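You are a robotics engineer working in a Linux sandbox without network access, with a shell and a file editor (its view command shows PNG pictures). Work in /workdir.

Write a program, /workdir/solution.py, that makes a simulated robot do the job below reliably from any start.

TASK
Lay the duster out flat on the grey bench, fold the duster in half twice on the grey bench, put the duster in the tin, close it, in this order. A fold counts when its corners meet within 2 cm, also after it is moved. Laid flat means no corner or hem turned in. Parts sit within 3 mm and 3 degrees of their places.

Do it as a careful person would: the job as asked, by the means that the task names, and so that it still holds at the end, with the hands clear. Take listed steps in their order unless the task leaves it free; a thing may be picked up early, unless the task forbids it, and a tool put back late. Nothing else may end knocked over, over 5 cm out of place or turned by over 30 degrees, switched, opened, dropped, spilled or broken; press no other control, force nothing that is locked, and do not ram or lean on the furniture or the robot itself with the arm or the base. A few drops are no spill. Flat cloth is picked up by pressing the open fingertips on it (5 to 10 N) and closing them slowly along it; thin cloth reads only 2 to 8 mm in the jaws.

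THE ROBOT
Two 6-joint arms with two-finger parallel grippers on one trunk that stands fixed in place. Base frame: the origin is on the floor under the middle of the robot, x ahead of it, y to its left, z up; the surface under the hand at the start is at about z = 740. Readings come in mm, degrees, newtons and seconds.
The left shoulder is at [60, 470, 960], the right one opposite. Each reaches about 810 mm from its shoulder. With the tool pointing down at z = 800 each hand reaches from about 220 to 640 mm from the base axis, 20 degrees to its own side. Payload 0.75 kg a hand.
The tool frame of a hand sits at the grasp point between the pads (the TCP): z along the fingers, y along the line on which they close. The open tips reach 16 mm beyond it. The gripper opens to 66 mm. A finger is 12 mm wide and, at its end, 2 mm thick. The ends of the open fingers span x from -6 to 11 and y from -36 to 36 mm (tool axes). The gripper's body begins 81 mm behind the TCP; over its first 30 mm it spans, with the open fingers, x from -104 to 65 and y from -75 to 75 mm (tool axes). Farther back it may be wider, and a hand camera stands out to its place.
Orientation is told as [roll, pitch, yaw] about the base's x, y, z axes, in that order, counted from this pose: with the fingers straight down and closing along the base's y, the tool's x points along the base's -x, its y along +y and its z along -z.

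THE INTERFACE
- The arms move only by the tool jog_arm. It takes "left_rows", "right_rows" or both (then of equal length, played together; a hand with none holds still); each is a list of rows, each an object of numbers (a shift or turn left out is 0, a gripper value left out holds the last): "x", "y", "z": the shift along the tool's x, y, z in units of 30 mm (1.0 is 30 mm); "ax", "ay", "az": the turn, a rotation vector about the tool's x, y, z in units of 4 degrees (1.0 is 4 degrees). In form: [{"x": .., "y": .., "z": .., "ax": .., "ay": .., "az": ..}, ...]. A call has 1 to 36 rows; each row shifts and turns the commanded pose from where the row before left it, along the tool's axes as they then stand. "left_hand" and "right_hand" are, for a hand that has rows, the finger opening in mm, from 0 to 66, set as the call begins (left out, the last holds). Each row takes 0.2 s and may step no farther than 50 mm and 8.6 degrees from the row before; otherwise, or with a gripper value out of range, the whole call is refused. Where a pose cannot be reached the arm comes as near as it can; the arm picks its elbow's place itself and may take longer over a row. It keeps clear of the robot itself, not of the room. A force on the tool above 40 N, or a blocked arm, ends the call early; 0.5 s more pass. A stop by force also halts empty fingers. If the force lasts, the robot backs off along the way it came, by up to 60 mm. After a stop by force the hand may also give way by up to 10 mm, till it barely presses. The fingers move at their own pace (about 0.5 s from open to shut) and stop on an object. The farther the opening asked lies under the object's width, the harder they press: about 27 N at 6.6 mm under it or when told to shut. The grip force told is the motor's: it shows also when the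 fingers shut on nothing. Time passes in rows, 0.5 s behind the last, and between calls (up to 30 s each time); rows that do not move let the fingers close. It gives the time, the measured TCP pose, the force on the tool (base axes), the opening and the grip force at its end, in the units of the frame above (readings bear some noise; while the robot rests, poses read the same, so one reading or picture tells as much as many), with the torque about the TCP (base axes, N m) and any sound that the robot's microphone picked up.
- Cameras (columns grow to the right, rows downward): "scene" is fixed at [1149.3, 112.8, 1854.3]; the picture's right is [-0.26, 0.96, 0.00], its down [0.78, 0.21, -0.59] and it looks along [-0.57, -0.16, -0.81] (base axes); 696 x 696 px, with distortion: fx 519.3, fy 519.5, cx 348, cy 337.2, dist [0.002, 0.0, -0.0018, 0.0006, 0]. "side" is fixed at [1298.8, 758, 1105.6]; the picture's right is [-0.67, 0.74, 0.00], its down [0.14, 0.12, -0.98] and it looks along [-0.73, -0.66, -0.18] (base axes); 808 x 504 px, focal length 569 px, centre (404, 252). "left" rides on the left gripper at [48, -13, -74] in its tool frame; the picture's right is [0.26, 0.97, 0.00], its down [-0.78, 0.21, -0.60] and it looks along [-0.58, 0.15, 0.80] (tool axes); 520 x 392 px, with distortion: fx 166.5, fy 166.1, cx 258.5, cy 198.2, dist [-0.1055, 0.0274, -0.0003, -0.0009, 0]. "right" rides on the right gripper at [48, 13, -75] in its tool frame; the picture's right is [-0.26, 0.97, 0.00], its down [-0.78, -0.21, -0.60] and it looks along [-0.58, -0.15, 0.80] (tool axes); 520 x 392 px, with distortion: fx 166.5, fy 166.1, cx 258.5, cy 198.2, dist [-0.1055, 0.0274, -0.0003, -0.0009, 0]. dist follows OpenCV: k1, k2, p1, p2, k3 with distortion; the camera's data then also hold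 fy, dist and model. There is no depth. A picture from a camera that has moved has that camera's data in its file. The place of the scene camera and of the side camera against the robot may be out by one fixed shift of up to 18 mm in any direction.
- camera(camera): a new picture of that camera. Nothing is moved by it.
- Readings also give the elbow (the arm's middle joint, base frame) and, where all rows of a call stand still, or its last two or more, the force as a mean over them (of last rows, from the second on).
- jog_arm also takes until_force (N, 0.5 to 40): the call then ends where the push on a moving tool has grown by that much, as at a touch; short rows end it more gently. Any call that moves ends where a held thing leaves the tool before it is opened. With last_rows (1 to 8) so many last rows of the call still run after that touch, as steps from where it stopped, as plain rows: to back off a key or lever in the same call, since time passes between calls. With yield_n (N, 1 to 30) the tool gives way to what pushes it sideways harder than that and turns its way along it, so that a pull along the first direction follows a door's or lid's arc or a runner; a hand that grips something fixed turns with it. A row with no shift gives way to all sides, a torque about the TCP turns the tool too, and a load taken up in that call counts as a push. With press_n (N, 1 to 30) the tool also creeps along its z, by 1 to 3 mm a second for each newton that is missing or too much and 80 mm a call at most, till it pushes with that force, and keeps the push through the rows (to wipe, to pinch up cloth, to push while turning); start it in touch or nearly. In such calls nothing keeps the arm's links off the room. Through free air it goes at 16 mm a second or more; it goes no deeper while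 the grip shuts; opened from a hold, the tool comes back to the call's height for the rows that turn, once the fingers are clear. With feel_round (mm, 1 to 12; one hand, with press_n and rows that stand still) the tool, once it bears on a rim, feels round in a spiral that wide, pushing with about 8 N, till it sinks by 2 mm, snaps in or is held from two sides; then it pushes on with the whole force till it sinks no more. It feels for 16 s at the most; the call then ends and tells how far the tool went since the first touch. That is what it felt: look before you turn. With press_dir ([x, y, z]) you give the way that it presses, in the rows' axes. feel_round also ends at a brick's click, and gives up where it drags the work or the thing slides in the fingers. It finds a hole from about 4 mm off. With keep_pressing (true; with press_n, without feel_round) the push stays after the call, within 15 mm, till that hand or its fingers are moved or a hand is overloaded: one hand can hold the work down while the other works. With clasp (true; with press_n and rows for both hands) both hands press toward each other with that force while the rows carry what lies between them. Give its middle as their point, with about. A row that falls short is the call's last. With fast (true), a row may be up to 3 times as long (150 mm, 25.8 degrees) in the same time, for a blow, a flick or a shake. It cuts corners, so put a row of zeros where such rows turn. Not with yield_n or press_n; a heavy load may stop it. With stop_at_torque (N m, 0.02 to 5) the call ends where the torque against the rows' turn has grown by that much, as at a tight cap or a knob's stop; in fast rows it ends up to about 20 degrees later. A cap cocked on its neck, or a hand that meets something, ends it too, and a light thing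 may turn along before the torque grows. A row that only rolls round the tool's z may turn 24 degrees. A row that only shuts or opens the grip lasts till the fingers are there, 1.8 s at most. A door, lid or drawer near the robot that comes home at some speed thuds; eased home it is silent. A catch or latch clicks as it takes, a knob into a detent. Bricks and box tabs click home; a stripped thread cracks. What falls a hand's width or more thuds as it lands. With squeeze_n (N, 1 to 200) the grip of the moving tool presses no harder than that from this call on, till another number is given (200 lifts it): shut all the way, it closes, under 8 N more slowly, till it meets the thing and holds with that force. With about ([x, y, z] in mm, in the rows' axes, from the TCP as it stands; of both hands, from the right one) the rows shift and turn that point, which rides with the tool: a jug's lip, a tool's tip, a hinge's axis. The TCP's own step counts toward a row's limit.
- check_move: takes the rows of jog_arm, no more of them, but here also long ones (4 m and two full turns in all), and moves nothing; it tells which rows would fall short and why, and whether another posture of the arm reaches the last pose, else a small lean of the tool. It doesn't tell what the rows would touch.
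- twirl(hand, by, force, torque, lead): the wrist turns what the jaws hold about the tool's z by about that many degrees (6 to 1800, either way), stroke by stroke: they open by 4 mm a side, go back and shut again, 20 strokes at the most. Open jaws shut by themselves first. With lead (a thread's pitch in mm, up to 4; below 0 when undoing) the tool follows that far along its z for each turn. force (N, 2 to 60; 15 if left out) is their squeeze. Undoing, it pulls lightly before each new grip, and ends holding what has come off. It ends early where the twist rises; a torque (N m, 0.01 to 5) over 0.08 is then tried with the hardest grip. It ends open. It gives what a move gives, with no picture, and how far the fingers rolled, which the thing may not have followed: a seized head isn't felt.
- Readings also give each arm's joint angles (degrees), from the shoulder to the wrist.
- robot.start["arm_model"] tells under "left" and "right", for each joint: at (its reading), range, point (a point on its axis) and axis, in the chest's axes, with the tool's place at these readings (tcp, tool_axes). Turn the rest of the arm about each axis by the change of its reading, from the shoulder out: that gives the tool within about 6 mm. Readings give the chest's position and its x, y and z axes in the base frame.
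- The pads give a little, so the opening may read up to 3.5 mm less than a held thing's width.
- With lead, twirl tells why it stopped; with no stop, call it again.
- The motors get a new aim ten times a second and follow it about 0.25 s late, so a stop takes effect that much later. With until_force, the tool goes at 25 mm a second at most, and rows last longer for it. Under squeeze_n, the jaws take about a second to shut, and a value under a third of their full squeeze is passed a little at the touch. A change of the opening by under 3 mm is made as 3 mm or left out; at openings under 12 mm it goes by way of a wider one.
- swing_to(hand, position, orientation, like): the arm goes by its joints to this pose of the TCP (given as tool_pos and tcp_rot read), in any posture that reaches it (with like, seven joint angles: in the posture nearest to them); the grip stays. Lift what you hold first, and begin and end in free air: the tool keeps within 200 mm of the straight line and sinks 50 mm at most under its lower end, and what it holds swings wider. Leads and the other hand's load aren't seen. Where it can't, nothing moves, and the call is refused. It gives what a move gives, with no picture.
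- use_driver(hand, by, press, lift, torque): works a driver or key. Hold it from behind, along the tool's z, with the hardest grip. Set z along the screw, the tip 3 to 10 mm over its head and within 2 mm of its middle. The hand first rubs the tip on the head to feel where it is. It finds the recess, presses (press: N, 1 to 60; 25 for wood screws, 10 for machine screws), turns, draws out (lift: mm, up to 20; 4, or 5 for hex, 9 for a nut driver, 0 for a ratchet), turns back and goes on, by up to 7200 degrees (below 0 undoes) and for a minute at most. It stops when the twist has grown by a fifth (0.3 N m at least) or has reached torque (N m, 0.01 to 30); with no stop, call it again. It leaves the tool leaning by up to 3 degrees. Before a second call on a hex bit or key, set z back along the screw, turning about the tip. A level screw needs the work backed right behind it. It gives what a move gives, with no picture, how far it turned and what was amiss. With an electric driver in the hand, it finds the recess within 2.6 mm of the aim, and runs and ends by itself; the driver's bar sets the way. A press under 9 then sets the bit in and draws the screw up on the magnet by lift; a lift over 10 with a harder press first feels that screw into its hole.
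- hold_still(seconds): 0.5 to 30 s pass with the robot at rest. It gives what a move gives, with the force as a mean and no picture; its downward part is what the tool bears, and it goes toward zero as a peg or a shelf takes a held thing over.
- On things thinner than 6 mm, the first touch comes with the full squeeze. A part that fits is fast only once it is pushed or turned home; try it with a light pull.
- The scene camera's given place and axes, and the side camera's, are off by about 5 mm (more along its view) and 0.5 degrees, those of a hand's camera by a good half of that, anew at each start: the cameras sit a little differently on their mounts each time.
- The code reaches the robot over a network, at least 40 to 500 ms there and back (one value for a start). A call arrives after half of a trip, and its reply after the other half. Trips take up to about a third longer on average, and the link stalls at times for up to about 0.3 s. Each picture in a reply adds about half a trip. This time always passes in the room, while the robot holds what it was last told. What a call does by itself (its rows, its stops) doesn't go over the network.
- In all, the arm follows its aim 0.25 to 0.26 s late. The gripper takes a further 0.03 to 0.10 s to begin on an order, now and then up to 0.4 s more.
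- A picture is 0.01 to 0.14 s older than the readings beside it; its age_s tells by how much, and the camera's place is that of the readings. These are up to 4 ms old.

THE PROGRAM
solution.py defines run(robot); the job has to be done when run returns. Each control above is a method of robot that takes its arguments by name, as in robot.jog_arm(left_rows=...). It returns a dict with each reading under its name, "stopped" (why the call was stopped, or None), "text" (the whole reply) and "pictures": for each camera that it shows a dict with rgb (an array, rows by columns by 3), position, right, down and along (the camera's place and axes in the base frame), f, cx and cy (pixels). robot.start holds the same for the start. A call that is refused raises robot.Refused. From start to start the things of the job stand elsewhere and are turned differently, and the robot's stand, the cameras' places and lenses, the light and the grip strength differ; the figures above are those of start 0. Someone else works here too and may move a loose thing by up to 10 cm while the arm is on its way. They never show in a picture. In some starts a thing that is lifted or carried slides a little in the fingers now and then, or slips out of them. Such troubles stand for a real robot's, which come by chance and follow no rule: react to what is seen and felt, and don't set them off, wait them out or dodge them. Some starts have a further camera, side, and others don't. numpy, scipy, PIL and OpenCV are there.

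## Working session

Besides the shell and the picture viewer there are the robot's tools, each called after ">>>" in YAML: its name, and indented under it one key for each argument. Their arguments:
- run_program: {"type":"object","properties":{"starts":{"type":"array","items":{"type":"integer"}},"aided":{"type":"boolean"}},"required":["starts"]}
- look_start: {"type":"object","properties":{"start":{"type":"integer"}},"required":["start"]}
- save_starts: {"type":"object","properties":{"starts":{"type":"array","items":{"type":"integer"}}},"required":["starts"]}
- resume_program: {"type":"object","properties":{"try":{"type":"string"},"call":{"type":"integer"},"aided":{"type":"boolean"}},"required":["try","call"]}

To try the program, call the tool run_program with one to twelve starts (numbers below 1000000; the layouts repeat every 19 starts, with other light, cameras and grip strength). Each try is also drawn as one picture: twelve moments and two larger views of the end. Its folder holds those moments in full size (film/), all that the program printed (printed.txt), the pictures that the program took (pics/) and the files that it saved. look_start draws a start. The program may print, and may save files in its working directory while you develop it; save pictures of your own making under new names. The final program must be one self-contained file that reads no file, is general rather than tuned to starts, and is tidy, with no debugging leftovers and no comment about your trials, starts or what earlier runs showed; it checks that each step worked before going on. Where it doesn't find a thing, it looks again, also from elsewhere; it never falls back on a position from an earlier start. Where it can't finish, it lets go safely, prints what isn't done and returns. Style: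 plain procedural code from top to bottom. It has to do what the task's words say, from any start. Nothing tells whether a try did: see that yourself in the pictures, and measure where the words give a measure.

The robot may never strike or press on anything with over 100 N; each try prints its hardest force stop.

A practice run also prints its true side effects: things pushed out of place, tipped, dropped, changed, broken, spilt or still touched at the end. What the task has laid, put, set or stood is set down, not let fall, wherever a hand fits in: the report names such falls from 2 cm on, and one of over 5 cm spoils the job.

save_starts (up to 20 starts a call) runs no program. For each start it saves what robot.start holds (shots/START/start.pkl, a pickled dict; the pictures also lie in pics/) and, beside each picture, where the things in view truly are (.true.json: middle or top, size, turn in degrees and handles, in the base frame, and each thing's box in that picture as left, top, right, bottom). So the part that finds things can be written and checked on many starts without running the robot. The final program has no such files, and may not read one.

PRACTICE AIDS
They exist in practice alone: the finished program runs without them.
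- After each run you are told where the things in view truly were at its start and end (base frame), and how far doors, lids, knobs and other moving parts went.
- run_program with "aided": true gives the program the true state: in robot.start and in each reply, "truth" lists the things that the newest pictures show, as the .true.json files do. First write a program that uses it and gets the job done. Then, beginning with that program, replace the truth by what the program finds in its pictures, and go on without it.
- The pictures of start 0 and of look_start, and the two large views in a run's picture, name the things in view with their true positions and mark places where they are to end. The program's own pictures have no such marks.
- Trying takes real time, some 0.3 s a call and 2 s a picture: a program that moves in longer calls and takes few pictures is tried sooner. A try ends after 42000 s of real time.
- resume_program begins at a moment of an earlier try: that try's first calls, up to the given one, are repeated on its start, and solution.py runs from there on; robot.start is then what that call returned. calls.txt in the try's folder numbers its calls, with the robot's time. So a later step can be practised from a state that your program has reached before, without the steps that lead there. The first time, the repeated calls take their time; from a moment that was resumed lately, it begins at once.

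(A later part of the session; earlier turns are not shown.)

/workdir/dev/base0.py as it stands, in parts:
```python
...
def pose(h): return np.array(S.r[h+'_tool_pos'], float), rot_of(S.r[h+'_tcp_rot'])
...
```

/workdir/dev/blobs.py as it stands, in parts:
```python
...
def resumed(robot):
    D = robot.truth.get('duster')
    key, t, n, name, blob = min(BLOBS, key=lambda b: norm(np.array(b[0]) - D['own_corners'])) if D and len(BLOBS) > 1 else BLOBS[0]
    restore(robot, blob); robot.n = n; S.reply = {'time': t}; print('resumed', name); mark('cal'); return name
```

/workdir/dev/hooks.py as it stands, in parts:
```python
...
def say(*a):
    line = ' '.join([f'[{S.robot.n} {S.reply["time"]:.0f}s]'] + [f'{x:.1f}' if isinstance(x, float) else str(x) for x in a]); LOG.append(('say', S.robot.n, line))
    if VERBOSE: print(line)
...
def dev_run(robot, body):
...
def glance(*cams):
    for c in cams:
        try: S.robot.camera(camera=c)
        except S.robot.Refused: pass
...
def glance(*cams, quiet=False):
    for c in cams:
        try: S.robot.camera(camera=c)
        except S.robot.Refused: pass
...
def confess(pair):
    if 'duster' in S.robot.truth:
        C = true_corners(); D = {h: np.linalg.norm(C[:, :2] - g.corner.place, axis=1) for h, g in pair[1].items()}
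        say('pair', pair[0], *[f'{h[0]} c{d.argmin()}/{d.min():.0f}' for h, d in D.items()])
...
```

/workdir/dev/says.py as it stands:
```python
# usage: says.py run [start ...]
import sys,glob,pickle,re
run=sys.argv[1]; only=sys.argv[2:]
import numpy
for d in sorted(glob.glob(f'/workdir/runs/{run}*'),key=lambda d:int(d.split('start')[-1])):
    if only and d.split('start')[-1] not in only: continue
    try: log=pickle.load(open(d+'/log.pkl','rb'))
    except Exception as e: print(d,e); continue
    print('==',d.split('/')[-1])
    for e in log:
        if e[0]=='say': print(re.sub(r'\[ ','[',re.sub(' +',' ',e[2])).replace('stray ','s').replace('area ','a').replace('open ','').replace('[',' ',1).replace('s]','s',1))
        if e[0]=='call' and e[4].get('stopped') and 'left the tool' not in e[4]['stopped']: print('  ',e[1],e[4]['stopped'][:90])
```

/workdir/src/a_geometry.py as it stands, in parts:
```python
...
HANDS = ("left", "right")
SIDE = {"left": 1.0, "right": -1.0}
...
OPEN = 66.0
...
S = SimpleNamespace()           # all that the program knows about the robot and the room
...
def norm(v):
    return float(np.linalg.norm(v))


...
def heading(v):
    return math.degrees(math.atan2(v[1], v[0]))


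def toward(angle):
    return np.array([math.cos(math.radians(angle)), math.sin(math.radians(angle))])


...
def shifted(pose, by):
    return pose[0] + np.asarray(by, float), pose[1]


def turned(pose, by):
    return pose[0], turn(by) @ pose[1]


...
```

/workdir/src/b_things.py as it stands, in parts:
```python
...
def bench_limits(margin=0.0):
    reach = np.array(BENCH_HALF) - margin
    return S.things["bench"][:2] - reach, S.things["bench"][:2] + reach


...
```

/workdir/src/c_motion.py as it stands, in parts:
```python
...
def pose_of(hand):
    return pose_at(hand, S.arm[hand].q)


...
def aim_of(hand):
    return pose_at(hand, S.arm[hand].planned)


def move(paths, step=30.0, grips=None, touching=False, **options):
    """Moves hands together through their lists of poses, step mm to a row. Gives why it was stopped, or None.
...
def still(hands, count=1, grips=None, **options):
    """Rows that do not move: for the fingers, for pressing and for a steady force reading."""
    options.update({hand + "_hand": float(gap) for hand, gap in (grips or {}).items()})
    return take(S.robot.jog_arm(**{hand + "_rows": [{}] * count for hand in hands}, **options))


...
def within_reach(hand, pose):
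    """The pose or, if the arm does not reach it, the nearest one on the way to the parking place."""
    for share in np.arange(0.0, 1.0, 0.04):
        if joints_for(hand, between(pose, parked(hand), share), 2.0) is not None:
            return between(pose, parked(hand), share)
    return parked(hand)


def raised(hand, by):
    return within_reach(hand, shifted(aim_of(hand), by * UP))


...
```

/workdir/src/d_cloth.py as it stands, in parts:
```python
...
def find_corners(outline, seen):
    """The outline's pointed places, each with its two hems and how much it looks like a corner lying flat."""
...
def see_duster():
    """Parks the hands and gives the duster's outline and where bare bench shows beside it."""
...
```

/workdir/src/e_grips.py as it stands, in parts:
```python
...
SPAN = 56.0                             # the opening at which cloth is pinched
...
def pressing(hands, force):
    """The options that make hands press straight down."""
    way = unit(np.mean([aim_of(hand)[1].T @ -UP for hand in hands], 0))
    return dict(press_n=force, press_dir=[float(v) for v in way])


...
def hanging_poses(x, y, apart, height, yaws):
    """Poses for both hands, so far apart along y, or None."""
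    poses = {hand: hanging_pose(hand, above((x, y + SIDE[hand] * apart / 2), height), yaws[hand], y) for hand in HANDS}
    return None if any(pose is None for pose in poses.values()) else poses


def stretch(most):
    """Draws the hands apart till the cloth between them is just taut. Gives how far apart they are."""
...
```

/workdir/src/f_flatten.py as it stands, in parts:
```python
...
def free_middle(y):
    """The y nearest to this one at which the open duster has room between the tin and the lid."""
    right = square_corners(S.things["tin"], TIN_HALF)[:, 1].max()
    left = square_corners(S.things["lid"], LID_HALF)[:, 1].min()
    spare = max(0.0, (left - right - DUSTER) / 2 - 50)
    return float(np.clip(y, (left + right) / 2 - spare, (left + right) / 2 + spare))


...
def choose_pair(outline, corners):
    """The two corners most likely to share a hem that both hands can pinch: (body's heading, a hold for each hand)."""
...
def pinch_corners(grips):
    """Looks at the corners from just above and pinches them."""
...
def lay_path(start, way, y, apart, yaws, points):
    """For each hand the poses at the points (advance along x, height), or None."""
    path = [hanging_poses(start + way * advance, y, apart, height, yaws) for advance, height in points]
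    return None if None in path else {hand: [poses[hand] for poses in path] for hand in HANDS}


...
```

```bash
cd /workdir && cat dev/hooks.py dev/sees.py dev/strip.py dev/resume.py dev/e9.py dev/full.py dev/lib.py dev/build.sh dev/brief.sh
```

```text
# ================================================================ development hooks
import pickle, copy, traceback, base64, zlib, time as _time
np.set_printoptions(precision=1, suppress=True, linewidth=250)
LOG = []
class Spy:
    def __init__(self, robot):
        self.robot, self.start, self.Refused = robot, robot.start, robot.Refused
        self.n = CALL0
        self.truth = {t['name']: t for t in robot.start.get('truth') or []}
    def __getattr__(self, name):
        def call(**kw):
            if getattr(S, 'reply', {}).get('time', 0) > LIMIT: raise SystemError('time limit')
            r = getattr(self.robot, name)(**kw); self.n += 1
            self.truth.update({t['name']: t for t in r.get('truth') or []})
            e = {k: v for k, v in r.items() if k not in ('pictures',)}
            e['pictures'] = {c: {k: v for k, v in p.items() if k != 'rgb'} for c, p in (r.get('pictures') or {}).items()}
            LOG.append(('call', self.n, name, kw, e))
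            return r
        return call
CALL0 = 0
VERBOSE = True
LIMIT = 1e9
def state():
    return copy.deepcopy({k: v for k, v in vars(S).items() if k not in ('robot', 'reply', 'views', 'scene')})
def mark(tag):
    LOG.append(('mark', S.robot.n, tag, state(), copy.deepcopy(S.robot.truth)))
def say(*a):
    line = ' '.join([f'[{S.robot.n} {S.reply["time"]:.0f}s]'] + [f'{x:.1f}' if isinstance(x, float) else str(x) for x in a]); LOG.append(('say', S.robot.n, line))
    if VERBOSE: print(line)
def true_corners():
    return np.array(S.robot.truth['duster']['own_corners'])
def dev_run(robot, body):
    t0 = _time.time(); spy = Spy(robot)
    try:
        body(spy)
    except Exception:
        print(traceback.format_exc()[-500:] if 'time limit' not in traceback.format_exc()[-40:] else 'time limit')
    finally:
        try: mark('end')
        except Exception: pass
        pickle.dump(LOG, open('log.pkl', 'wb')); print('wall', round(_time.time() - t0))
def restore(robot, blob):
    vars(S).update(pickle.loads(zlib.decompress(base64.b64decode(blob)))); S.robot = robot; S.reply = robot.start
def gauge():
    T = S.robot.truth; d = lambda n, k: np.r_[S.things[n][:2] - T[k]['centre'][:2], wrap(S.things[n][2] - T[k]['yaw'], 90)]
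    return d('lid', 'blue lid'), d('tin', 'tin')
def note(*a, quiet=False):
    LOG.append(('note', S.robot.n, a))
    if not quiet: say(*a)
def glance(*cams):
    for c in cams:
        try: S.robot.camera(camera=c)
        except S.robot.Refused: pass
def layout(robot):
    T = {t['name']: t for t in robot.start['truth']}
    return int(np.linalg.norm(np.array(TINS) - T['tin']['centre'][:2], axis=1).argmin())
TINS = [[499, -421], [355, -218], [409, -307], [430, -221], [465, -358], [511, -316], [470, -388], [400, -286], [366, -282], [374, -369], [398, -328], [408, -233], [406, -460], [281, -322], [475, -399], [433, -280], [391, -371], [430, -285], [519, -394]]
def lid_on_tin():
    T = S.robot.truth; l, t = T['blue lid'], T['tin']
    return np.r_[np.array(l['centre']) - t['centre'], wrap(l['yaw'] - t['yaw'], 90), l['tilt']]
def rect_of(outline):
    (cx, cy), (w, h), a = cv2.minAreaRect(outline.astype(np.float32)); 
    while abs(a) > 45: a, w, h = a - math.copysign(90, a), h, w
    return np.array([cx, cy]), np.array([w, h]), a
def glance(*cams, quiet=False):
    for c in cams:
        try: S.robot.camera(camera=c)
        except S.robot.Refused: pass
def spread_of():
    C = true_corners(); D = np.linalg.norm(C[:, None] - C[None], axis=2)
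    return np.sort(D[np.triu_indices(4, 1)]).round().astype(int)
def tell_corners(cam=None):
    if cam: glance(cam)
    return (spread_of(),) if 'duster' in S.robot.truth else ()
def witness(outline):
    box, stray = box_round(outline); mark('see'); D = S.robot.truth.get('duster')
    say('SEE', box[3:].round().astype(int), f'stray {stray:.0f} area {cv2.contourArea(outline.astype(np.float32)) / 240**2:.2f}', *((f"| open {D['lies_open']}", spread_of(), f"top {D['top_z'] - 740:.0f}") if D else ()))
def confess(pair):
    if 'duster' in S.robot.truth:
        C = true_corners(); D = {h: np.linalg.norm(C[:, :2] - g.corner.place, axis=1) for h, g in pair[1].items()}
        say('pair', pair[0], *[f'{h[0]} c{d.argmin()}/{d.min():.0f}' for h, d in D.items()])
_gauge, _lid_on_tin = gauge, lid_on_tin
def gauge(): return _gauge() if 'tin' in S.robot.truth else (None, None)
def lid_on_tin(): return _lid_on_tin() if 'tin' in S.robot.truth else None
job = run
exec(open('dev/lib.py').read())
L=[]; cols=int(sys.argv[1])
for run in sys.argv[2:]:
    log=load_run(run)
    for e in log:
        if e[0]=='mark' and e[2] in('see',):
            use(e); c=[x for x in log if x[0]=='call' and x[1]<=e[1] and 'scene' in x[4]['pictures']][-1]; v=view_of(c); lo=np.array([190,-230.]); st=1.5
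            im=label(u8(plan_view(v,lo,lo+[420,450],1.5,st)),f'{run} {e[1]}')
            if e[4]:
              for k,p in enumerate(np.array(e[4]['duster']['own_corners'])):
                q=((p[:2]-lo)[::-1]/st).astype(int); cv2.circle(im,tuple(map(int,q)),3,(255,0,0),1); cv2.putText(im,f'{k}:{p[2]-740:.0f}',(int(q[0])+4,int(q[1])),0,0.45,(255,255,0),1)
            L.append(im)
    L+= [L[-1]*0]*(-len(L)%cols)
sheet(L,cols)
# usage: strip.py cols run first last  -> all pictures taken, cropped round the duster
exec(open('/workdir/dev/lib.py').read())
cols=int(sys.argv[1]); L=[]; W=1400//cols
for spec in sys.argv[2:]:
    run,a,b=spec.split(':')[:3]; only=spec.split(':')[3:]; log=load_run(run); use([e for e in log if e[0]=='mark'][0])
    for e in log:
        if e[0]=='call' and e[2]=='camera' and int(a)<=e[1]<=int(b) and (not only or e[3]['camera'] in only):
            c,p=pic(e); rgb=p['rgb']; m=is_purple(cv2.blur(rgb,(3,3)).astype(np.float32)/180); m=cv2.morphologyEx(m.astype(np.uint8),cv2.MORPH_OPEN,np.ones((3,3)))
            n,lab,stt,cen=cv2.connectedComponentsWithStats(m)
            if c in HANDS or n<2: crop=rgb[40:,30:-30]
            else:
                k=1+stt[1:,4].argmax(); x,y=stt[k,0]+stt[k,2]//2,stt[k,1]+stt[k,3]//2; r=int(max(55,stt[k,2]*0.62,stt[k,3]*0.8)); crop=rgb[max(0,y-r*3//4):y+r*3//4,max(0,x-r):x+r]
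            L.append(label(cv2.resize(crop,(W,W*3//4),interpolation=cv2.INTER_CUBIC),f'{run[-7:]} {e[1]} {c}'))
sheet(L,cols)
# usage: resume.py run:call ... > dev/blobs.py
exec(open('/workdir/dev/lib.py').read())
import base64, zlib
print('BLOBS = [')
for a in sys.argv[1:]:
    run, n = a.split(':'); n = int(n); log = load_run(run)
    m = [e for e in log if e[0] == 'mark' and e[1] == n][-1]; t = ([0] + [e[4]['time'] for e in log if e[0] == 'call' and e[1] <= n and 'time' in e[4]])[-1]
    key = m[4]['duster']['own_corners'] if m[4] and 'duster' in m[4] else None
    print(f' ({key}, {t}, {n}, {a!r}, {base64.b64encode(zlib.compress(pickle.dumps(m[3]))).decode()!r}),')
print(']')
print('''def resumed(robot):
    D = robot.truth.get('duster')
    key, t, n, name, blob = min(BLOBS, key=lambda b: norm(np.array(b[0]) - D['own_corners'])) if D and len(BLOBS) > 1 else BLOBS[0]
    restore(robot, blob); robot.n = n; S.reply = {'time': t}; print('resumed', name); mark('cal'); return name''')
def body(robot):
    resumed(robot); box = np.array([366., 8.6, 14.7, 238, 238]); poses, start, end = first_fold_holds(box)
    paths = {h: first_fold_path((above(aim_of(h)[0], 0), poses[h][1]), start, end) for h in HANDS}
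    glance('side', 'right', 'left')
    for a, b in ((0, 1), (1, 4), (4, 7), (7, 9)):
        move({h: p[a:b] for h, p in paths.items()}, 14.0); glance('side', 'right', 'left' if a else 'scene')
    move({h: p[9] for h, p in paths.items()}, 7.0, {h: 44.0 for h in HANDS}); glance('side', 'right', 'left')
    move({h: p[10:] for h, p in paths.items()}, 12.0); glance('side', 'right', 'left')
def run(robot): dev_run(robot, body)
VERBOSE = False
LIMIT = 640
def run(robot): dev_run(robot, job)
import glob, pickle, json, sys, time
from PIL import Image
for f in sorted(glob.glob('/workdir/src/*.py')): exec(compile(open(f).read(), f, 'exec'))
np.set_printoptions(precision=1, suppress=True, linewidth=200)
def load_start(st):
    s = pickle.load(open(f'/workdir/shots/{st}/start.pkl', 'rb'))
    S.arm = {h: load_arm(h, s) for h in HANDS}; S.scene_error = np.zeros(6)
    T = {t['name']: t for t in json.load(open(f'/workdir/shots/{st}/pics/000_scene.true.json'))['things']}
    return s, {'bench': np.r_[T['grey bench']['top'][:2], 0.], 'lid': np.r_[T['blue lid']['centre'][:2], T['blue lid']['yaw']], 'tin': np.r_[T['tin']['centre'][:2], T['tin']['yaw']]}
def diff(a, b): return None if a is None else np.r_[a[:2]-b[:2], wrap(a[2]-b[2], 90)]
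def u8(im): return (np.clip(im*190, 0, 255)).astype(np.uint8)
def sheet(L, cols, name='m'):
    h = max(i.shape[0] for i in L); w = max(i.shape[1] for i in L); out = np.zeros((h*math.ceil(len(L)/cols), w*cols, 3), np.uint8)
    for k, i in enumerate(L): out[k//cols*h:k//cols*h+i.shape[0], k%cols*w:k%cols*w+i.shape[1]] = i
    Image.fromarray(out).save(f'/workdir/pics/{name}.png')
def load_run(d):
    d = f'/workdir/runs/{d}'; log = pickle.load(open(d + '/log.pkl', 'rb'))
    files = sorted(f for f in glob.glob(d + '/pics/*.png') if not f.split('/')[-1].startswith('000_'))
    k = len(files) - sum(len(e[4]['pictures']) for e in log if e[0] == 'call')
    for e in log:
        if e[0] == 'call':
            for c, p in e[4]['pictures'].items():
                p['file'] = files[k] if k < len(files) else None; k += 1
    return log
def pic(e):
    c, p = next(iter(e[4]['pictures'].items())); return c, dict(p, rgb=np.array(Image.open(p['file']).convert('RGB')))
def view_of(e): return make_view(*pic(e))
def use(m): vars(S).update(m[3])
def label(im, t, y=14):
    im = np.ascontiguousarray(im); cv2.putText(im, t, (3, y), 0, 0.45, (255, 0, 0), 1); return im
def P(x,h):
    ax=Rotation.from_euler("xyz",x[4][h+"_tcp_rot"],degrees=True).as_matrix()@DOWN_POSE
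    return pose_at(h,inverse(S.arm[h],np.array(x[4][h+'_tool_pos']),ax))
def trace(run,a,b,hands=HANDS):
    log=load_run(run); use([e for e in log if e[0]=='mark'][0])
    for e in log:
        if e[0]=='call' and a<=e[1]<=b:
            if e[2]=='camera':
                d=[t for t in e[4].get('truth') or [] if t['name']=='duster']
                print(e[1],'cam',e[3]['camera'],np.array(d[0]['own_corners']).astype(int).tolist() if d else '')
            else:
                print(e[1],f"{e[4]['time']:.0f}s",*[f"{h[0]} {P(e,h)[0]-[0,0,740]} yaw{heading(-P(e,h)[1][:,0]):.0f} z{P(e,h)[1][:2,2]*57} F{e[4][h+'_wrist_force'][2]:.0f} g{e[4][h+'_finger_gap']}" for h in hands], e[4]['stopped'] or '', [l for l in e[4]['text'].split('\n') if ':' not in l or 'row' in l] or '')
#!/bin/bash
cd /workdir; cat src/*.py dev/hooks.py "$@" > solution.py; python3 -m py_compile solution.py && rm -rf __pycache__ && echo BUILD OK
#!/bin/bash
python3 /workdir/dev/says.py "$@" | grep -v calibrated | sed -E 's/SEE \[([0-9]+) ([0-9]+)\] s([0-9]+) a[0-9.]+ \| (0\.[6-9][0-9]*|1\.0|0\.[0-5][0-9]*) \[[0-9]+ [0-9]+ ([0-9]{2,3}) ([0-9]{3}) [0-9 ]+\] top [0-9]+/\1x\2 s\3 =\4/; s/SEE //; s/ [0-9]+s / /; s/^ [0-9]+ (pair|taut|smooth|pinch)/\1/; s/\.[0-9]( |$)/\1/g; s/ a0\.[0-9]+ \|//' | cut -c1-100 | awk '/^==/{printf "\n%s\n",$0;next}{printf "%s;",$0}'; echo
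```

```bash
cd /workdir && python3 dev/sees.py 8 032_start0 032_start1 032_start3 && python3 -c "
from PIL import Image
im=Image.open('pics/m.png'); print(im.size); im.resize((im.size[0]*2//3, im.size[1]*2//3), Image.LANCZOS).save('pics/m.png')"
```

```text
(2400, 2240)
```

View /workdir/pics/m.png

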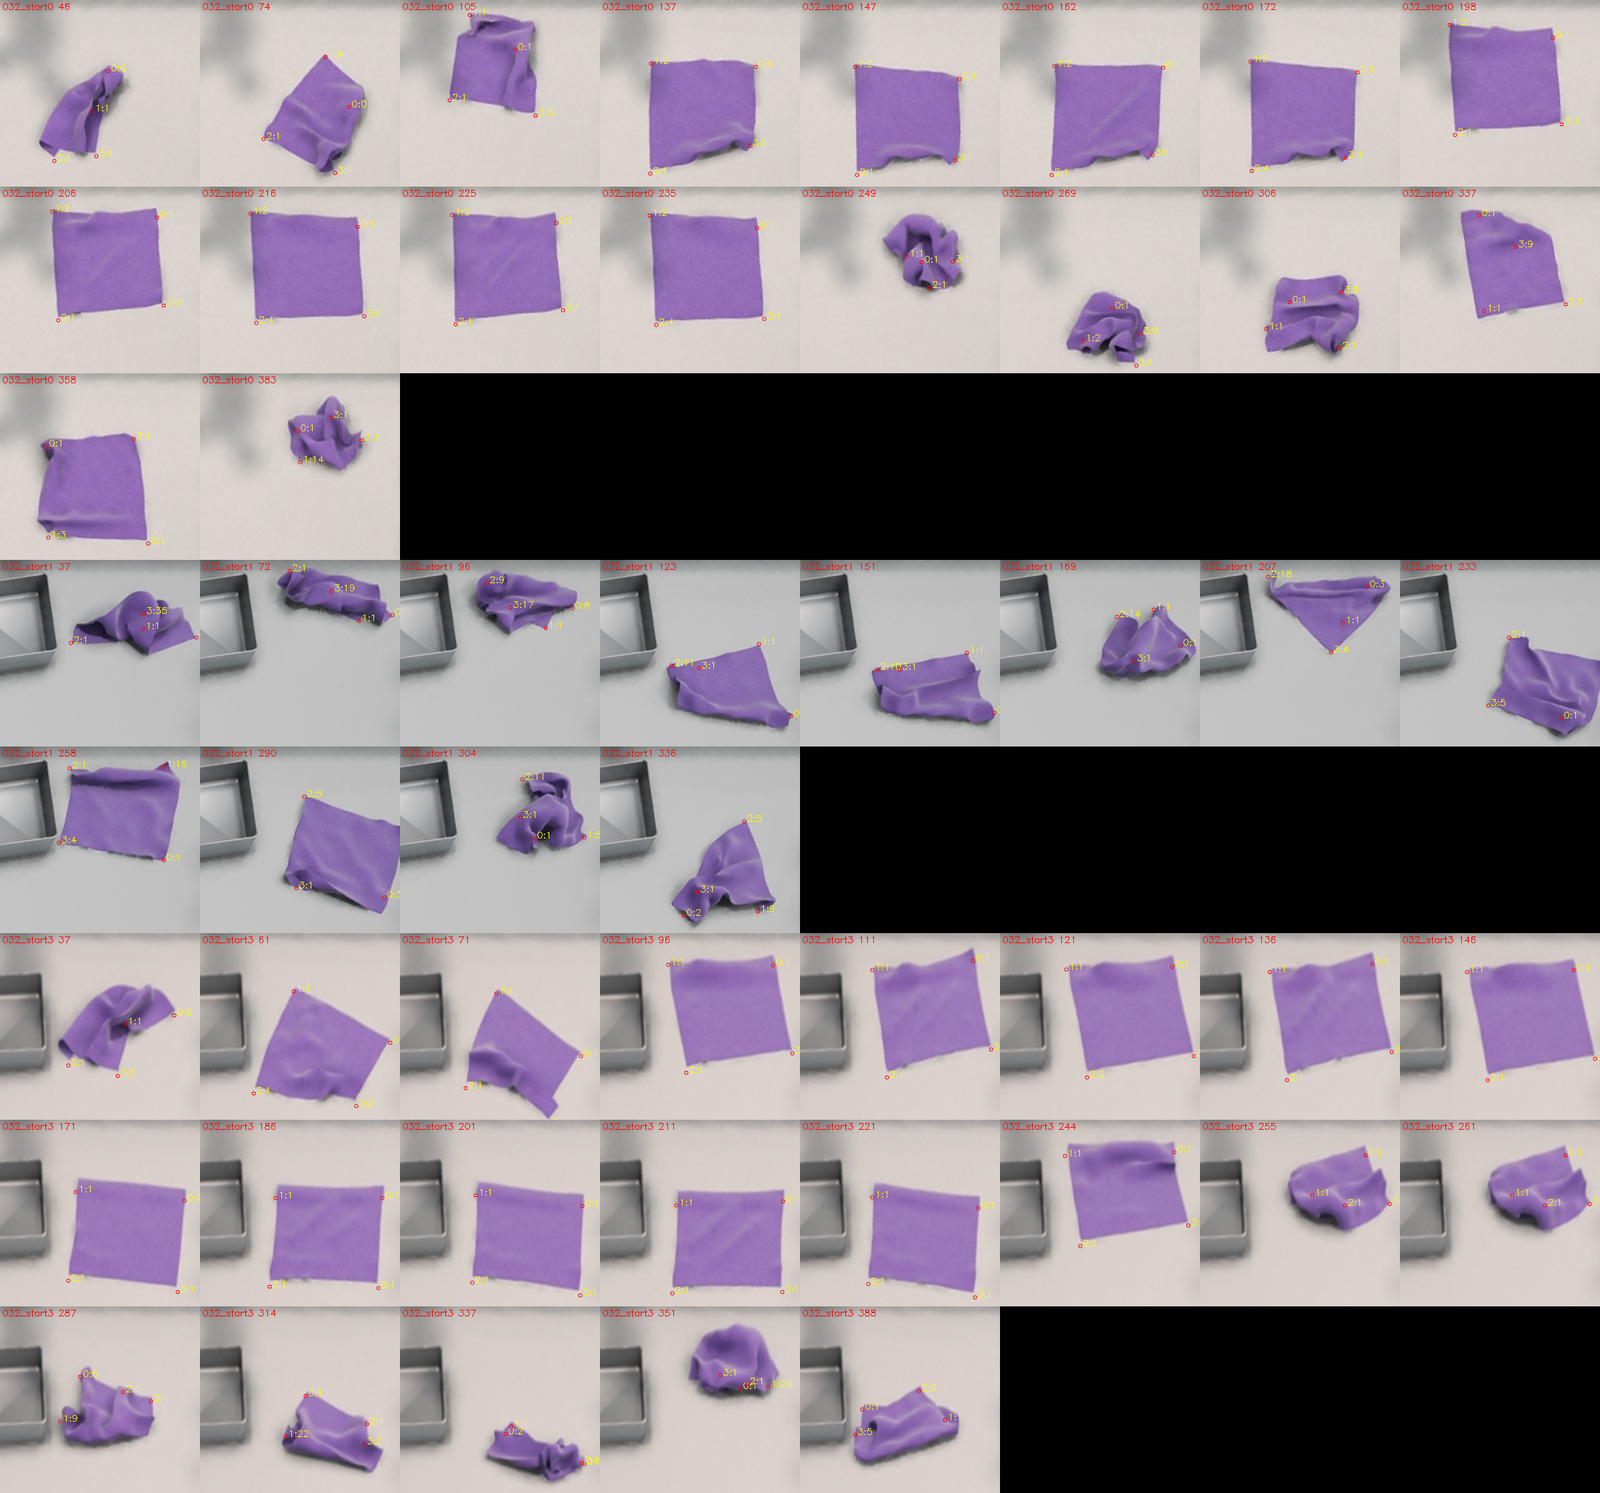

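```bash
cd /workdir && python3 dev/says.py 032 3 | cut -c1-130 | head -60; python3 dev/says.py 032 0 | cut -c1-130 | head -50
```

```text
== 032_start3
 21 22s calibrated 1.00/230 1.00/738 0.99/502
 36 43s lid moved True [-0.5 -1.8]
 37 43s SEE [245 132] s52 a0.45 | 0.43 [113 115 118 158 187 264] top 43
 37 43s pair 180.0 r c2/52 l c3/15
 53 70s taut 119.3
 61 90s SEE [221 231] s66 a0.79 | 0.86 [162 233 246 247 294 328] top 22
 61 90s smooth 276.8 310.1
 71 107s SEE [186 217] s48 a0.63 | 0.71 [172 205 225 237 269 320] top 31
 71 107s pair 0.0 l c0/9 r c1/8
 88 131s taut 212.9
 96 151s SEE [220 234] s20 a0.86 | 0.93 [203 236 242 246 310 343] top 19
 96 151s smooth 324.4 304.3
 111 172s SEE [206 228] s15 a0.82 | 0.89 [204 228 242 244 322 326] top 19
 111 172s smooth 304.1 326.8
 121 187s SEE [224 233] s19 a0.89 | 0.94 [208 238 246 248 315 348] top 19
 121 187s smooth 328.5 311.2
 136 208s SEE [208 229] s13 a0.84 | 0.91 [202 232 243 245 323 328] top 19
 136 208s smooth 310.2 321.9
 146 222s SEE [227 234] s19 a0.90 | 0.96 [206 240 247 248 314 349] top 18
 146 222s pair 180.0 r c2/16 l c3/12
 163 246s taut 214.8
 171 264s SEE [211 238] s4 a0.87 | 0.93 [201 206 245 247 317 321] top 6
 171 264s smooth 316.0 314.6
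 186 285s SEE [201 232] s9 a0.82 | 0.88 [200 202 240 245 307 323] top 7
 186 285s smooth 302.5 321.7
 201 306s SEE [201 233] s8 a0.83 | 0.88 [197 201 241 245 302 325] top 8
 201 306s smooth 319.9 299.8
 211 322s SEE [205 232] s9 a0.84 | 0.87 [199 203 240 247 308 324] top 9
 211 322s smooth 303.8 321.6
 221 337s SEE [200 231] s8 a0.82 | 0.89 [196 202 240 242 302 323] top 9
 221 337s pair 0.0 l c0/22 r c1/29
 236 359s taut 208.4
 244 380s SEE [195 232] s24 a0.78 | 0.85 [168 206 246 248 299 319] top 22
 244 380s drag left [395.7 156.3 740. ]
 255 404s SEE [158 199] s60 a0.46 | 0.54 [77 101 121 123 151 176] top 43
 255 404s pair 0.0 l c0/17 r c1/48
 261 414s SEE [158 199] s60 a0.46 | 0.54 [77 101 121 123 151 176] top 43
 261 414s pair 180.0 r c1/47 l c2/59
 279 440s taut 182.6
 287 459s SEE [140 181] s59 a0.35 | 0.42 [68 102 111 156 170 210] top 36
 287 459s pair 180.0 r c1/38 l c3/78
 306 487s taut 207.1
 314 506s SEE [117 209] s50 a0.34 | 0.43 [45 105 152 171 180 187] top 36
 314 506s pair 180.0 r c1/22 l c3/43
 329 529s taut 139.4
 337 546s SEE [73 195] s22 a0.23 | 0.28 [8 21 179 183 186 190] top 51
 337 546s drag left [492.4 24.5 740. ]
 351 575s SEE [133 179] s32 a0.37 | 0.37 [17 54 55 63 66 113] top 49
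 351 575s pair 180.0 r c3/69 l c1/36
 380 613s taut 210.2
 388 632s SEE [112 234] s52 a0.39 | 0.47 [59 88 135 176 187 206] top 37
 388 632s pair 0.0 l c2/5 r c0/10
== 032_start0
 21 22s calibrated 0.97/238 0.99/592 1.00/478
 27 30s closely left lid [0. 0. 0.] 0
 31 35s lid moved False [-76.2 -238.3]
 45 53s lid moved True [-1. -4.7]
 46 53s SEE [227 109] s65 a0.33 | 0.34 [95 97 101 141 193 236] top 48
 46 53s pair 180.0 r c2/11 l c3/10
 66 79s taut 113.9
 74 98s SEE [212 164] s36 a0.56 | 0.62 [124 152 177 205 231 262] top 39
 74 98s pair 0.0 l c0/48 r c1/4
 97 128s taut 139.3
 105 146s SEE [193 189] s33 a0.56 | 0.62 [129 156 187 196 198 272] top 36
 105 146s pair 180.0 r c2/5 l c3/7
 129 177s taut 195.6
 137 194s SEE [232 233] s50 a0.85 | 0.91 [178 233 236 247 291 337] top 26
 137 194s smooth 289.4 321.4
 147 210s SEE [209 230] s20 a0.81 | 0.86 [184 222 238 243 308 316] top 19
 147 210s smooth 305.2 302.6
 162 231s SEE [231 234] s43 a0.86 | 0.9 [198 230 244 244 297 347] top 19
 162 231s smooth 296.0 333.5
 172 246s SEE [219 230] s27 a0.84 | 0.87 [194 214 243 245 304 326] top 23
 172 246s pair 0.0 l c0/4 r c1/5
 190 271s taut 207.1
 198 291s SEE [223 237] s15 a0.90 | 0.94 [196 235 240 247 310 337] top 20
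 198 291s smooth 326.1 310.3
 206 304s SEE [217 235] s13 a0.89 | 0.92 [198 235 239 244 320 327] top 18
 206 304s smooth 315.6 320.7
 216 319s SEE [227 239] s13 a0.94 | 0.97 [202 243 244 247 315 345] top 20
 216 319s smooth 332.9 315.0
 225 332s SEE [218 231] s13 a0.89 | 0.93 [197 234 243 246 321 328] top 19
 225 332s smooth 315.9 324.3
 235 347s SEE [228 238] s12 a0.94 | 0.97 [205 243 243 246 315 346] top 20
 235 347s drag left [454. 105.6 740. ]
 249 373s SEE [139 172] s38 a0.32 | 0.34 [35 60 70 78 87 104] top 54
 249 373s pair 180.0 r c1/63 l c3/25
 261 392s taut 116.5
 269 410s SEE [139 146] s39 a0.30 | 0.35 [74 86 99 131 132 141] top 46
 269 410s pair 180.0 r c1/40 l c2/9
 285 434s pinch [15.8, 1.9]
 298 452s taut 141.8
 306 470s SEE [155 192] s34 a0.46 | 0.51 [79 119 126 154 171 188] top 41
 306 470s pair 0.0 l c3/26 r c0/56
 329 500s taut 94.2
 337 521s SEE [232 193] s66 a0.69 | 0.71 [109 161 172 185 214 279] top 29
 337 521s pair 180.0 r c1/21 l c2/9
 350 542s taut 173.5
 358 562s SEE [225 227] s22 a0.85 | 0.88 [197 206 225 238 294 317] top 30
 358 562s drag left [536.4 70.9 740. ]
 371 580s pinch [0.5]
 383 603s SEE [140 133] s52 a0.26 | 0.28 [73 81 86 122 146 146] top 59
```

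```bash
cd /workdir && python3 dev/sees.py 9 032_start2 032_start4 032_start5 032_start6 032_start7 && python3 -c "
from PIL import Image
im=Image.open('pics/m.png'); print(im.size); im.resize((im.size[0]*3//5, im.size[1]*3//5), Image.LANCZOS).save('pics/m.png')"; for i in $(seq 0 18); do ls shots/$i/pics/*side.png >/dev/null 2>&1 && echo -n "$i "; done
```

```text
(2700, 2800)
0 1 2 3 4 5 6 7 8 9 10 11 12 13 14 15 16 17 18 
```

View /workdir/pics/m.png

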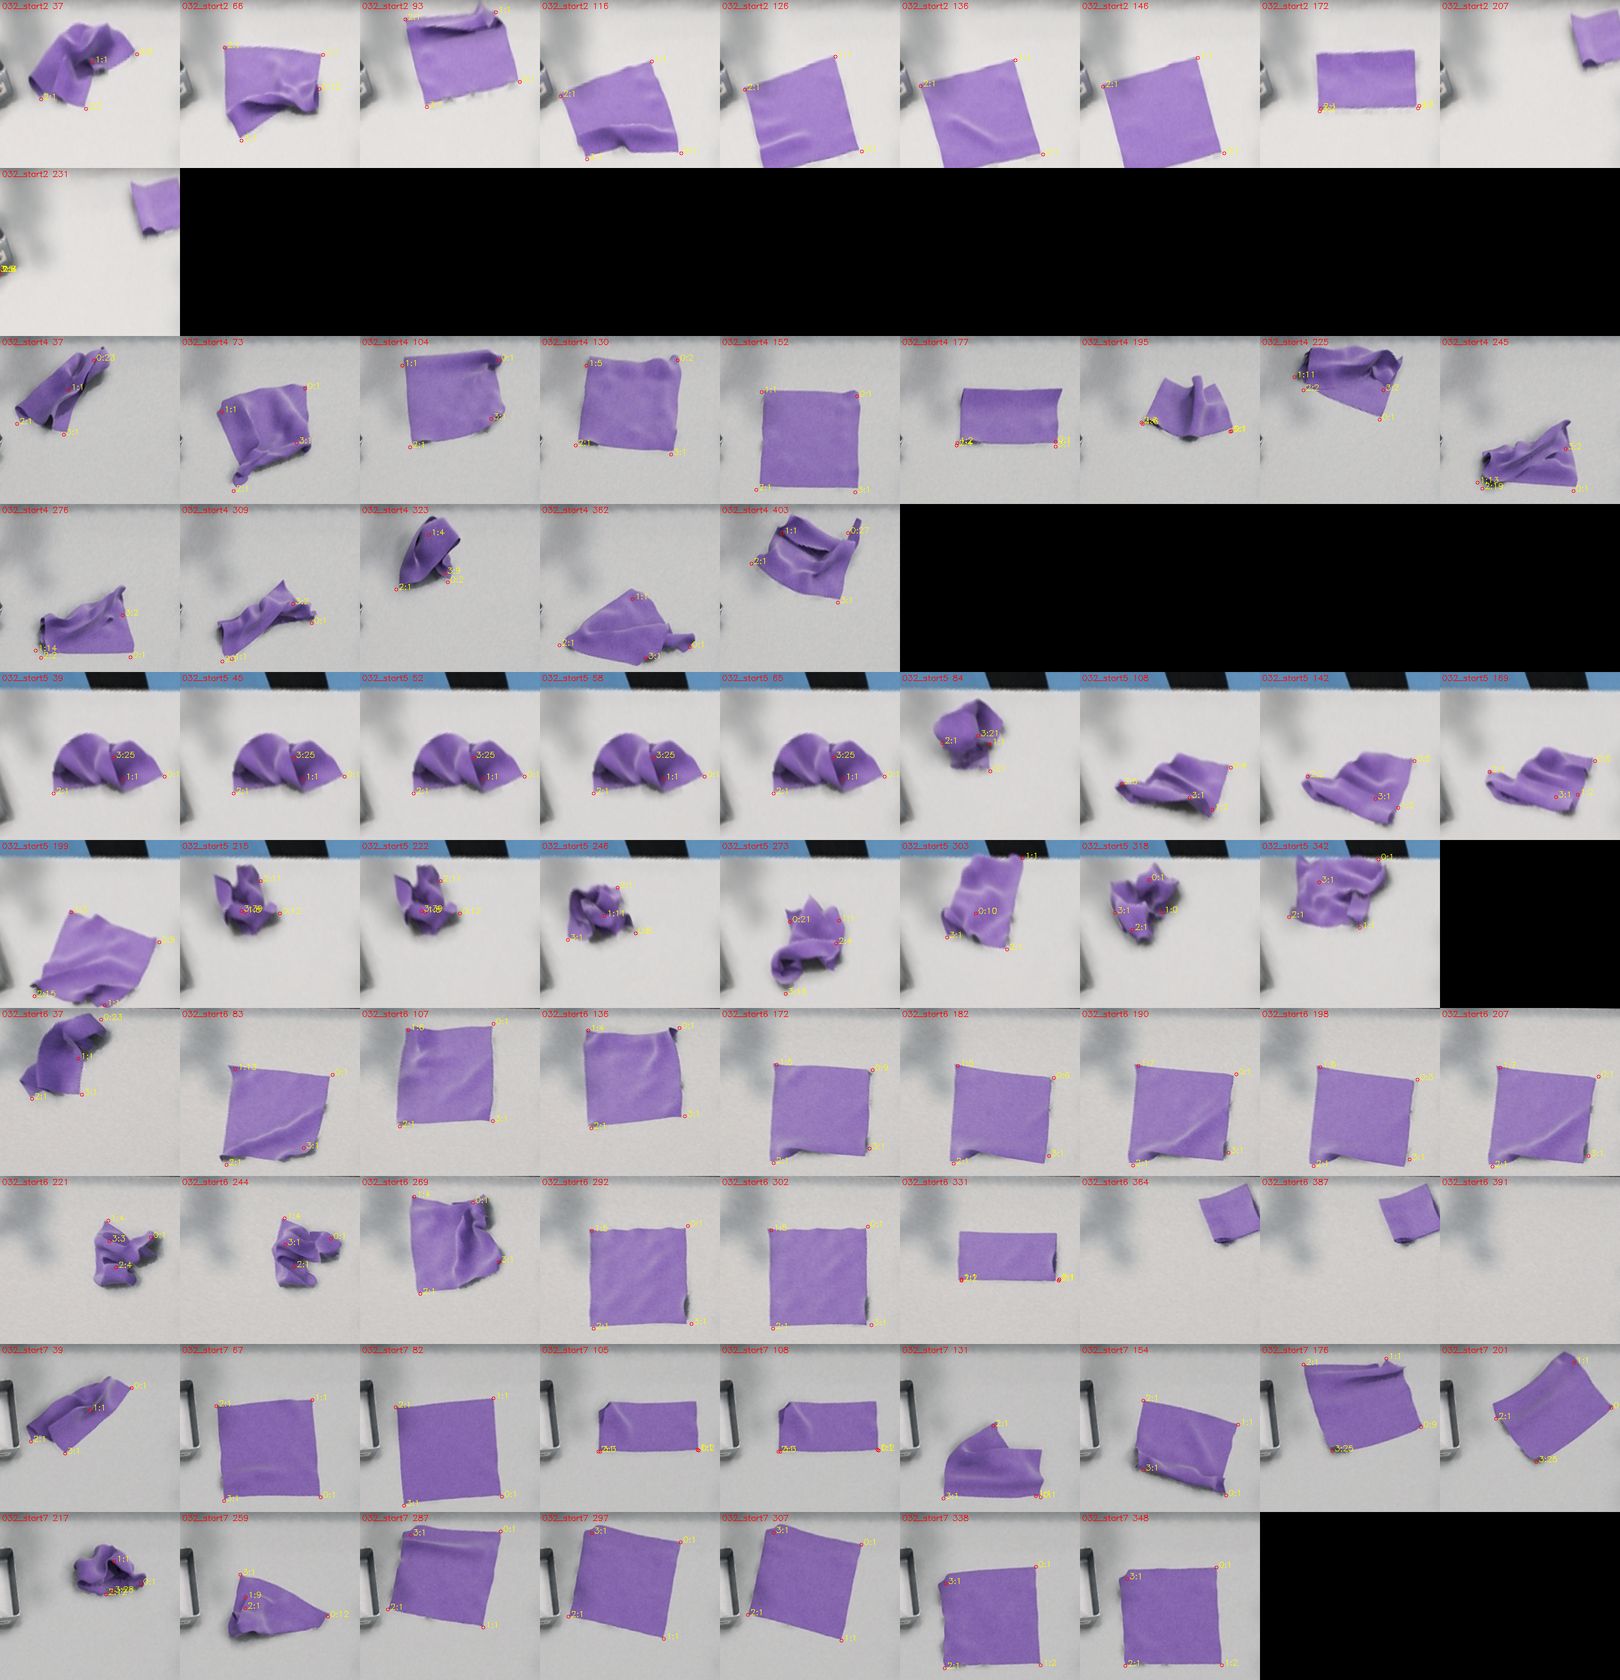

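```bash
cd /workdir && python3 dev/resume.py 032_start4:152 > dev/blobs.py && cat > dev/e9.py <<'EOF'
def watch(*c): glance(*(c or ('side', 'left', 'right')))
def body(robot):
    resumed(robot)
    outline, seen = see_duster(); corners = find_corners(outline, seen)
    body, grips = choose_pair(outline, corners); confess((body, grips))
    say([ (h, round(heading(-g.pose[1][:,0])), round(g.yaw)) for h, g in grips.items()])
    pinch_corners(grips); watch()
    way, y, yaws = -toward(body)[0], free_middle(0.0), {hand: grips[hand].yaw for hand in HANDS}
    apart = norm((pose_of("left")[0] - pose_of("right")[0])[:2])
    near = max(bench_limits()[0][0] + 15, 235.0)
    start = near + (0.0 if way > 0 else 335.0)
    hang = hanging_poses(np.clip(start, 300.0, 440.0), y, apart, 250.0, yaws)
    move({hand: [raised(hand, 90.0), hang[hand]] for hand in HANDS}, 24.0)
    apart = stretch(300.0); watch()
    for short in (0.0, 20.0, 40.0, 60.0, 80.0):
        first = short if way < 0 else 0.0
        last = 235.0 - (short if way > 0 else 0.0)
        path = lay_path(start, way, y, apart, yaws, ((first, 250.0), (first + 10, 200.0), (last - 30, 50.0), (last, 30.0), (last - 18, 4.0)))
        if path is not None:
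            break
    say(way, short)
    move({hand: path[hand][:2] for hand in HANDS}, 16.0); watch()
    move({hand: path[hand][2] for hand in HANDS}, 16.0); watch()
    move({hand: path[hand][3] for hand in HANDS}, 16.0); watch()
    move({hand: path[hand][-1] for hand in HANDS}, 8.0, touching=True); watch()
    move({hand: [turned(aim_of(hand), [0.0, way * 7.0, 0.0])] * 4 for hand in HANDS}, touching=True, **pressing(HANDS, 5.0))
    still(HANDS, 3, {hand: SPAN for hand in HANDS}, **pressing(HANDS, 5.0)); watch()
    move({hand: within_reach(hand, shifted(aim_of(hand), [way * 75.0, SIDE[hand] * 8.0, 0.0])) for hand in HANDS}, 10.0,
         touching=True, **pressing(HANDS, 5.0))
    move({hand: raised(hand, 60.0) for hand in HANDS}, 15.0); watch()
    see_duster()
def run(robot): dev_run(robot, body)
EOF
dev/build.sh dev/blobs.py dev/e9.py
```

```text
BUILD OK
```

>>> resume_program:
  try: "032_start4"
  call: 152
  aided: true

```text
start 4: the program ran to its end; ended at 269 s after 48 calls; force stops 0; side effects: none; picture: runs/033_start4/film.png
truly, at the start (base frame, mm): duster middle [338.0, -73.0, 756.0], its own corners [[251.0, 5.0, 763.0], [324.0, -58.0, 741.0], [410.0, -187.0, 741.0], [436.0, -70.0, 741.0]], 35% lying open; grey bench top [530.0, -40.0, 740.0], turned -90.0 degrees; box top [465.0, -358.0, 744.0], turned -152.0 degrees; tin middle [465.0, -358.0, 762.0], turned -152.0 degrees; blue lid middle [468.0, 207.0, 757.0], turned 161.0 degrees
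truly, at the end (base frame, mm): duster middle [474.0, -29.0, 742.0], its own corners [[346.0, 78.0, 741.0], [373.0, -163.0, 741.0], [536.0, -136.0, 741.0], [588.0, 97.0, 741.0]], 88% lying open; grey bench top [530.0, -40.0, 740.0], turned -90.0 degrees; box top [465.0, -358.0, 744.0], turned -152.0 degrees; tin middle [465.0, -358.0, 762.0], turned -152.0 degrees; blue lid middle [467.0, 420.0, 757.0], turned -177.0 degrees
resumed 032_start4:152
[153 229s] SEE [236 238] stray 5 area 0.98 | open 0.99 [239 240 244 248 343 344] top 7
[153 229s] pair 180.0 r c2/15 l c3/14
[153 229s] [('right', 87, 90), ('left', -94, -90)]
[169 248s] taut 218.2
[172 248s] 1.0 0.0
[200 269s] SEE [231 236] stray 55 area 0.82 | open 0.88 [165 239 243 243 286 337] top 21
wall 346
```

```bash
cd /workdir; R=$(ls runs | tail -1); echo $R; python3 dev/strip.py 6 $R:160:200
```

```text
033_start4
```

View /workdir/pics/m.png

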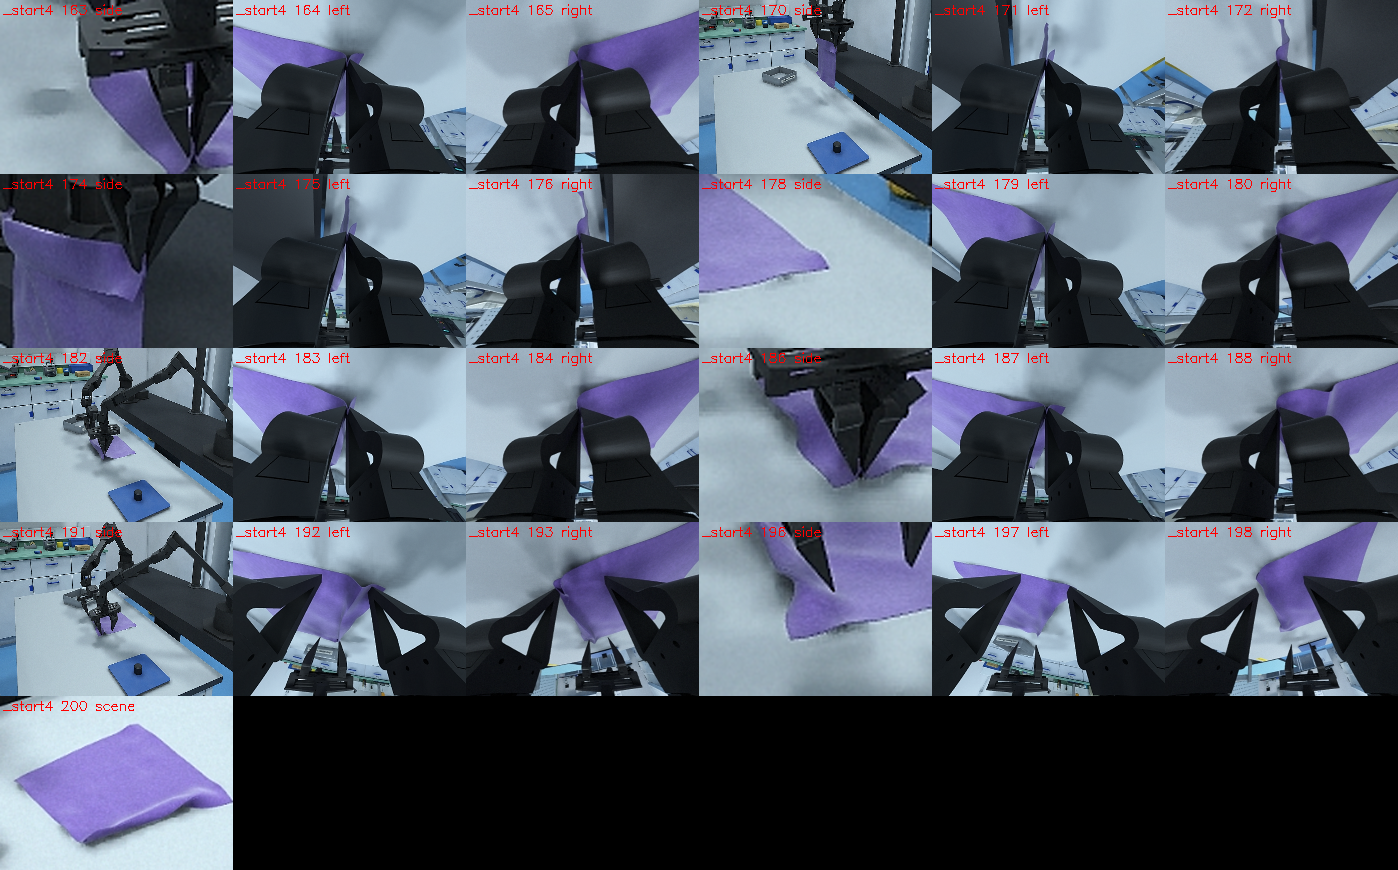

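```bash
cd /workdir && cat > dev/e9.py <<'EOF'
INSET = -6.0
def watch(*c): glance(*(c or ('side', 'left', 'right')))
def lay(look_on):
    w = watch if look_on else (lambda *a: None)
    outline, seen = see_duster(); corners = find_corners(outline, seen)
    body, grips = choose_pair(outline, corners); confess((body, grips))
    say([ (h, round(heading(-g.pose[1][:,0])), round(g.yaw)) for h, g in grips.items()])
    ok = pinch_corners(grips); say(ok, [S.arm[h].gap for h in HANDS]); w()
    way, y, yaws = -toward(body)[0], free_middle(0.0), {hand: grips[hand].yaw for hand in HANDS}
    apart = norm((pose_of("left")[0] - pose_of("right")[0])[:2])
    near = max(bench_limits()[0][0] + 15, 235.0)
    start = near + (0.0 if way > 0 else 335.0)
    hang = hanging_poses(np.clip(start, 300.0, 440.0), y, apart, 260.0, yaws)
    move({hand: [raised(hand, 90.0), hang[hand]] for hand in HANDS}, 24.0)
    apart = stretch(300.0); w('side', 'scene')
    for short in (0.0, 20.0, 40.0, 60.0, 80.0):
        first = short if way < 0 else 0.0
        last = 290.0 - (short if way > 0 else 0.0)
        path = lay_path(start, way, y, apart, yaws, ((first, 255.0), (first + 60, 200.0), (last - 30, 30.0), (last, 12.0), (last - 4, 3.0)))
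        if path is not None:
            break
    say(way, short)
    move({hand: path[hand][:4] for hand in HANDS}, 16.0); w()
    move({hand: path[hand][-1] for hand in HANDS}, 8.0, touching=True)
    still(HANDS, 4, **pressing(HANDS, 5.0))
    still(HANDS, 3, {hand: OPEN for hand in HANDS}, **pressing(HANDS, 5.0)); w()
    move({hand: raised(hand, 60.0) for hand in HANDS}, 15.0); w('left', 'right')
def body(robot):
    resumed(robot)
    lay(True); lay(False); see_duster()
def run(robot): dev_run(robot, body)
EOF
dev/build.sh dev/blobs.py dev/e9.py
```

```text
BUILD OK
```

>>> resume_program:
  try: "032_start4"
  call: 152
  aided: true

```text
start 4: the program ran to its end; ended at 316 s after 70 calls; force stops 0; side effects: none; picture: runs/034_start4/film.png
truly, at the start (base frame, mm): duster middle [338.0, -73.0, 756.0], its own corners [[251.0, 5.0, 763.0], [324.0, -58.0, 741.0], [410.0, -187.0, 741.0], [436.0, -70.0, 741.0]], 35% lying open; grey bench top [530.0, -40.0, 740.0], turned -90.0 degrees; box top [465.0, -358.0, 744.0], turned -152.0 degrees; tin middle [465.0, -358.0, 762.0], turned -152.0 degrees; blue lid middle [468.0, 207.0, 757.0], turned 161.0 degrees
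truly, at the end (base frame, mm): duster middle [451.0, -26.0, 743.0], its own corners [[331.0, 94.0, 741.0], [346.0, -150.0, 741.0], [550.0, -147.0, 747.0], [541.0, 91.0, 741.0]], 93% lying open; grey bench top [530.0, -40.0, 740.0], turned -90.0 degrees; box top [465.0, -358.0, 744.0], turned -152.0 degrees; tin middle [465.0, -358.0, 762.0], turned -152.0 degrees; blue lid middle [467.0, 420.0, 757.0], turned -177.0 degrees
resumed 032_start4:152
[153 229s] SEE [236 238] stray 6 area 0.98 | open 0.99 [239 240 244 248 343 344] top 7
[153 229s] pair 180.0 r c2/15 l c3/14
[153 229s] [('right', 87, 90), ('left', -93, -90)]
[172 251s] True [1.7, 1.7]
[179 258s] taut 226.0
[181 258s] 1.0 0.0
[196 274s] SEE [223 236] stray 14 area 0.91 | open 0.95 [209 238 244 245 330 331] top 20
[196 274s] pair 180.0 r c2/14 l c3/13
[196 274s] [('right', 59, 90), ('left', -103, -90)]
[210 292s] True [1.7, 2.0]
[215 300s] taut 216.2
[215 300s] 1.0 0.0
[222 316s] SEE [217 236] stray 19 area 0.87 | open 0.93 [204 210 238 244 310 326] top 22
wall 636
```

```bash
cd /workdir; R=$(ls runs | tail -1); echo $R; python3 dev/strip.py 6 $R:160:260
```

```text
034_start4
```

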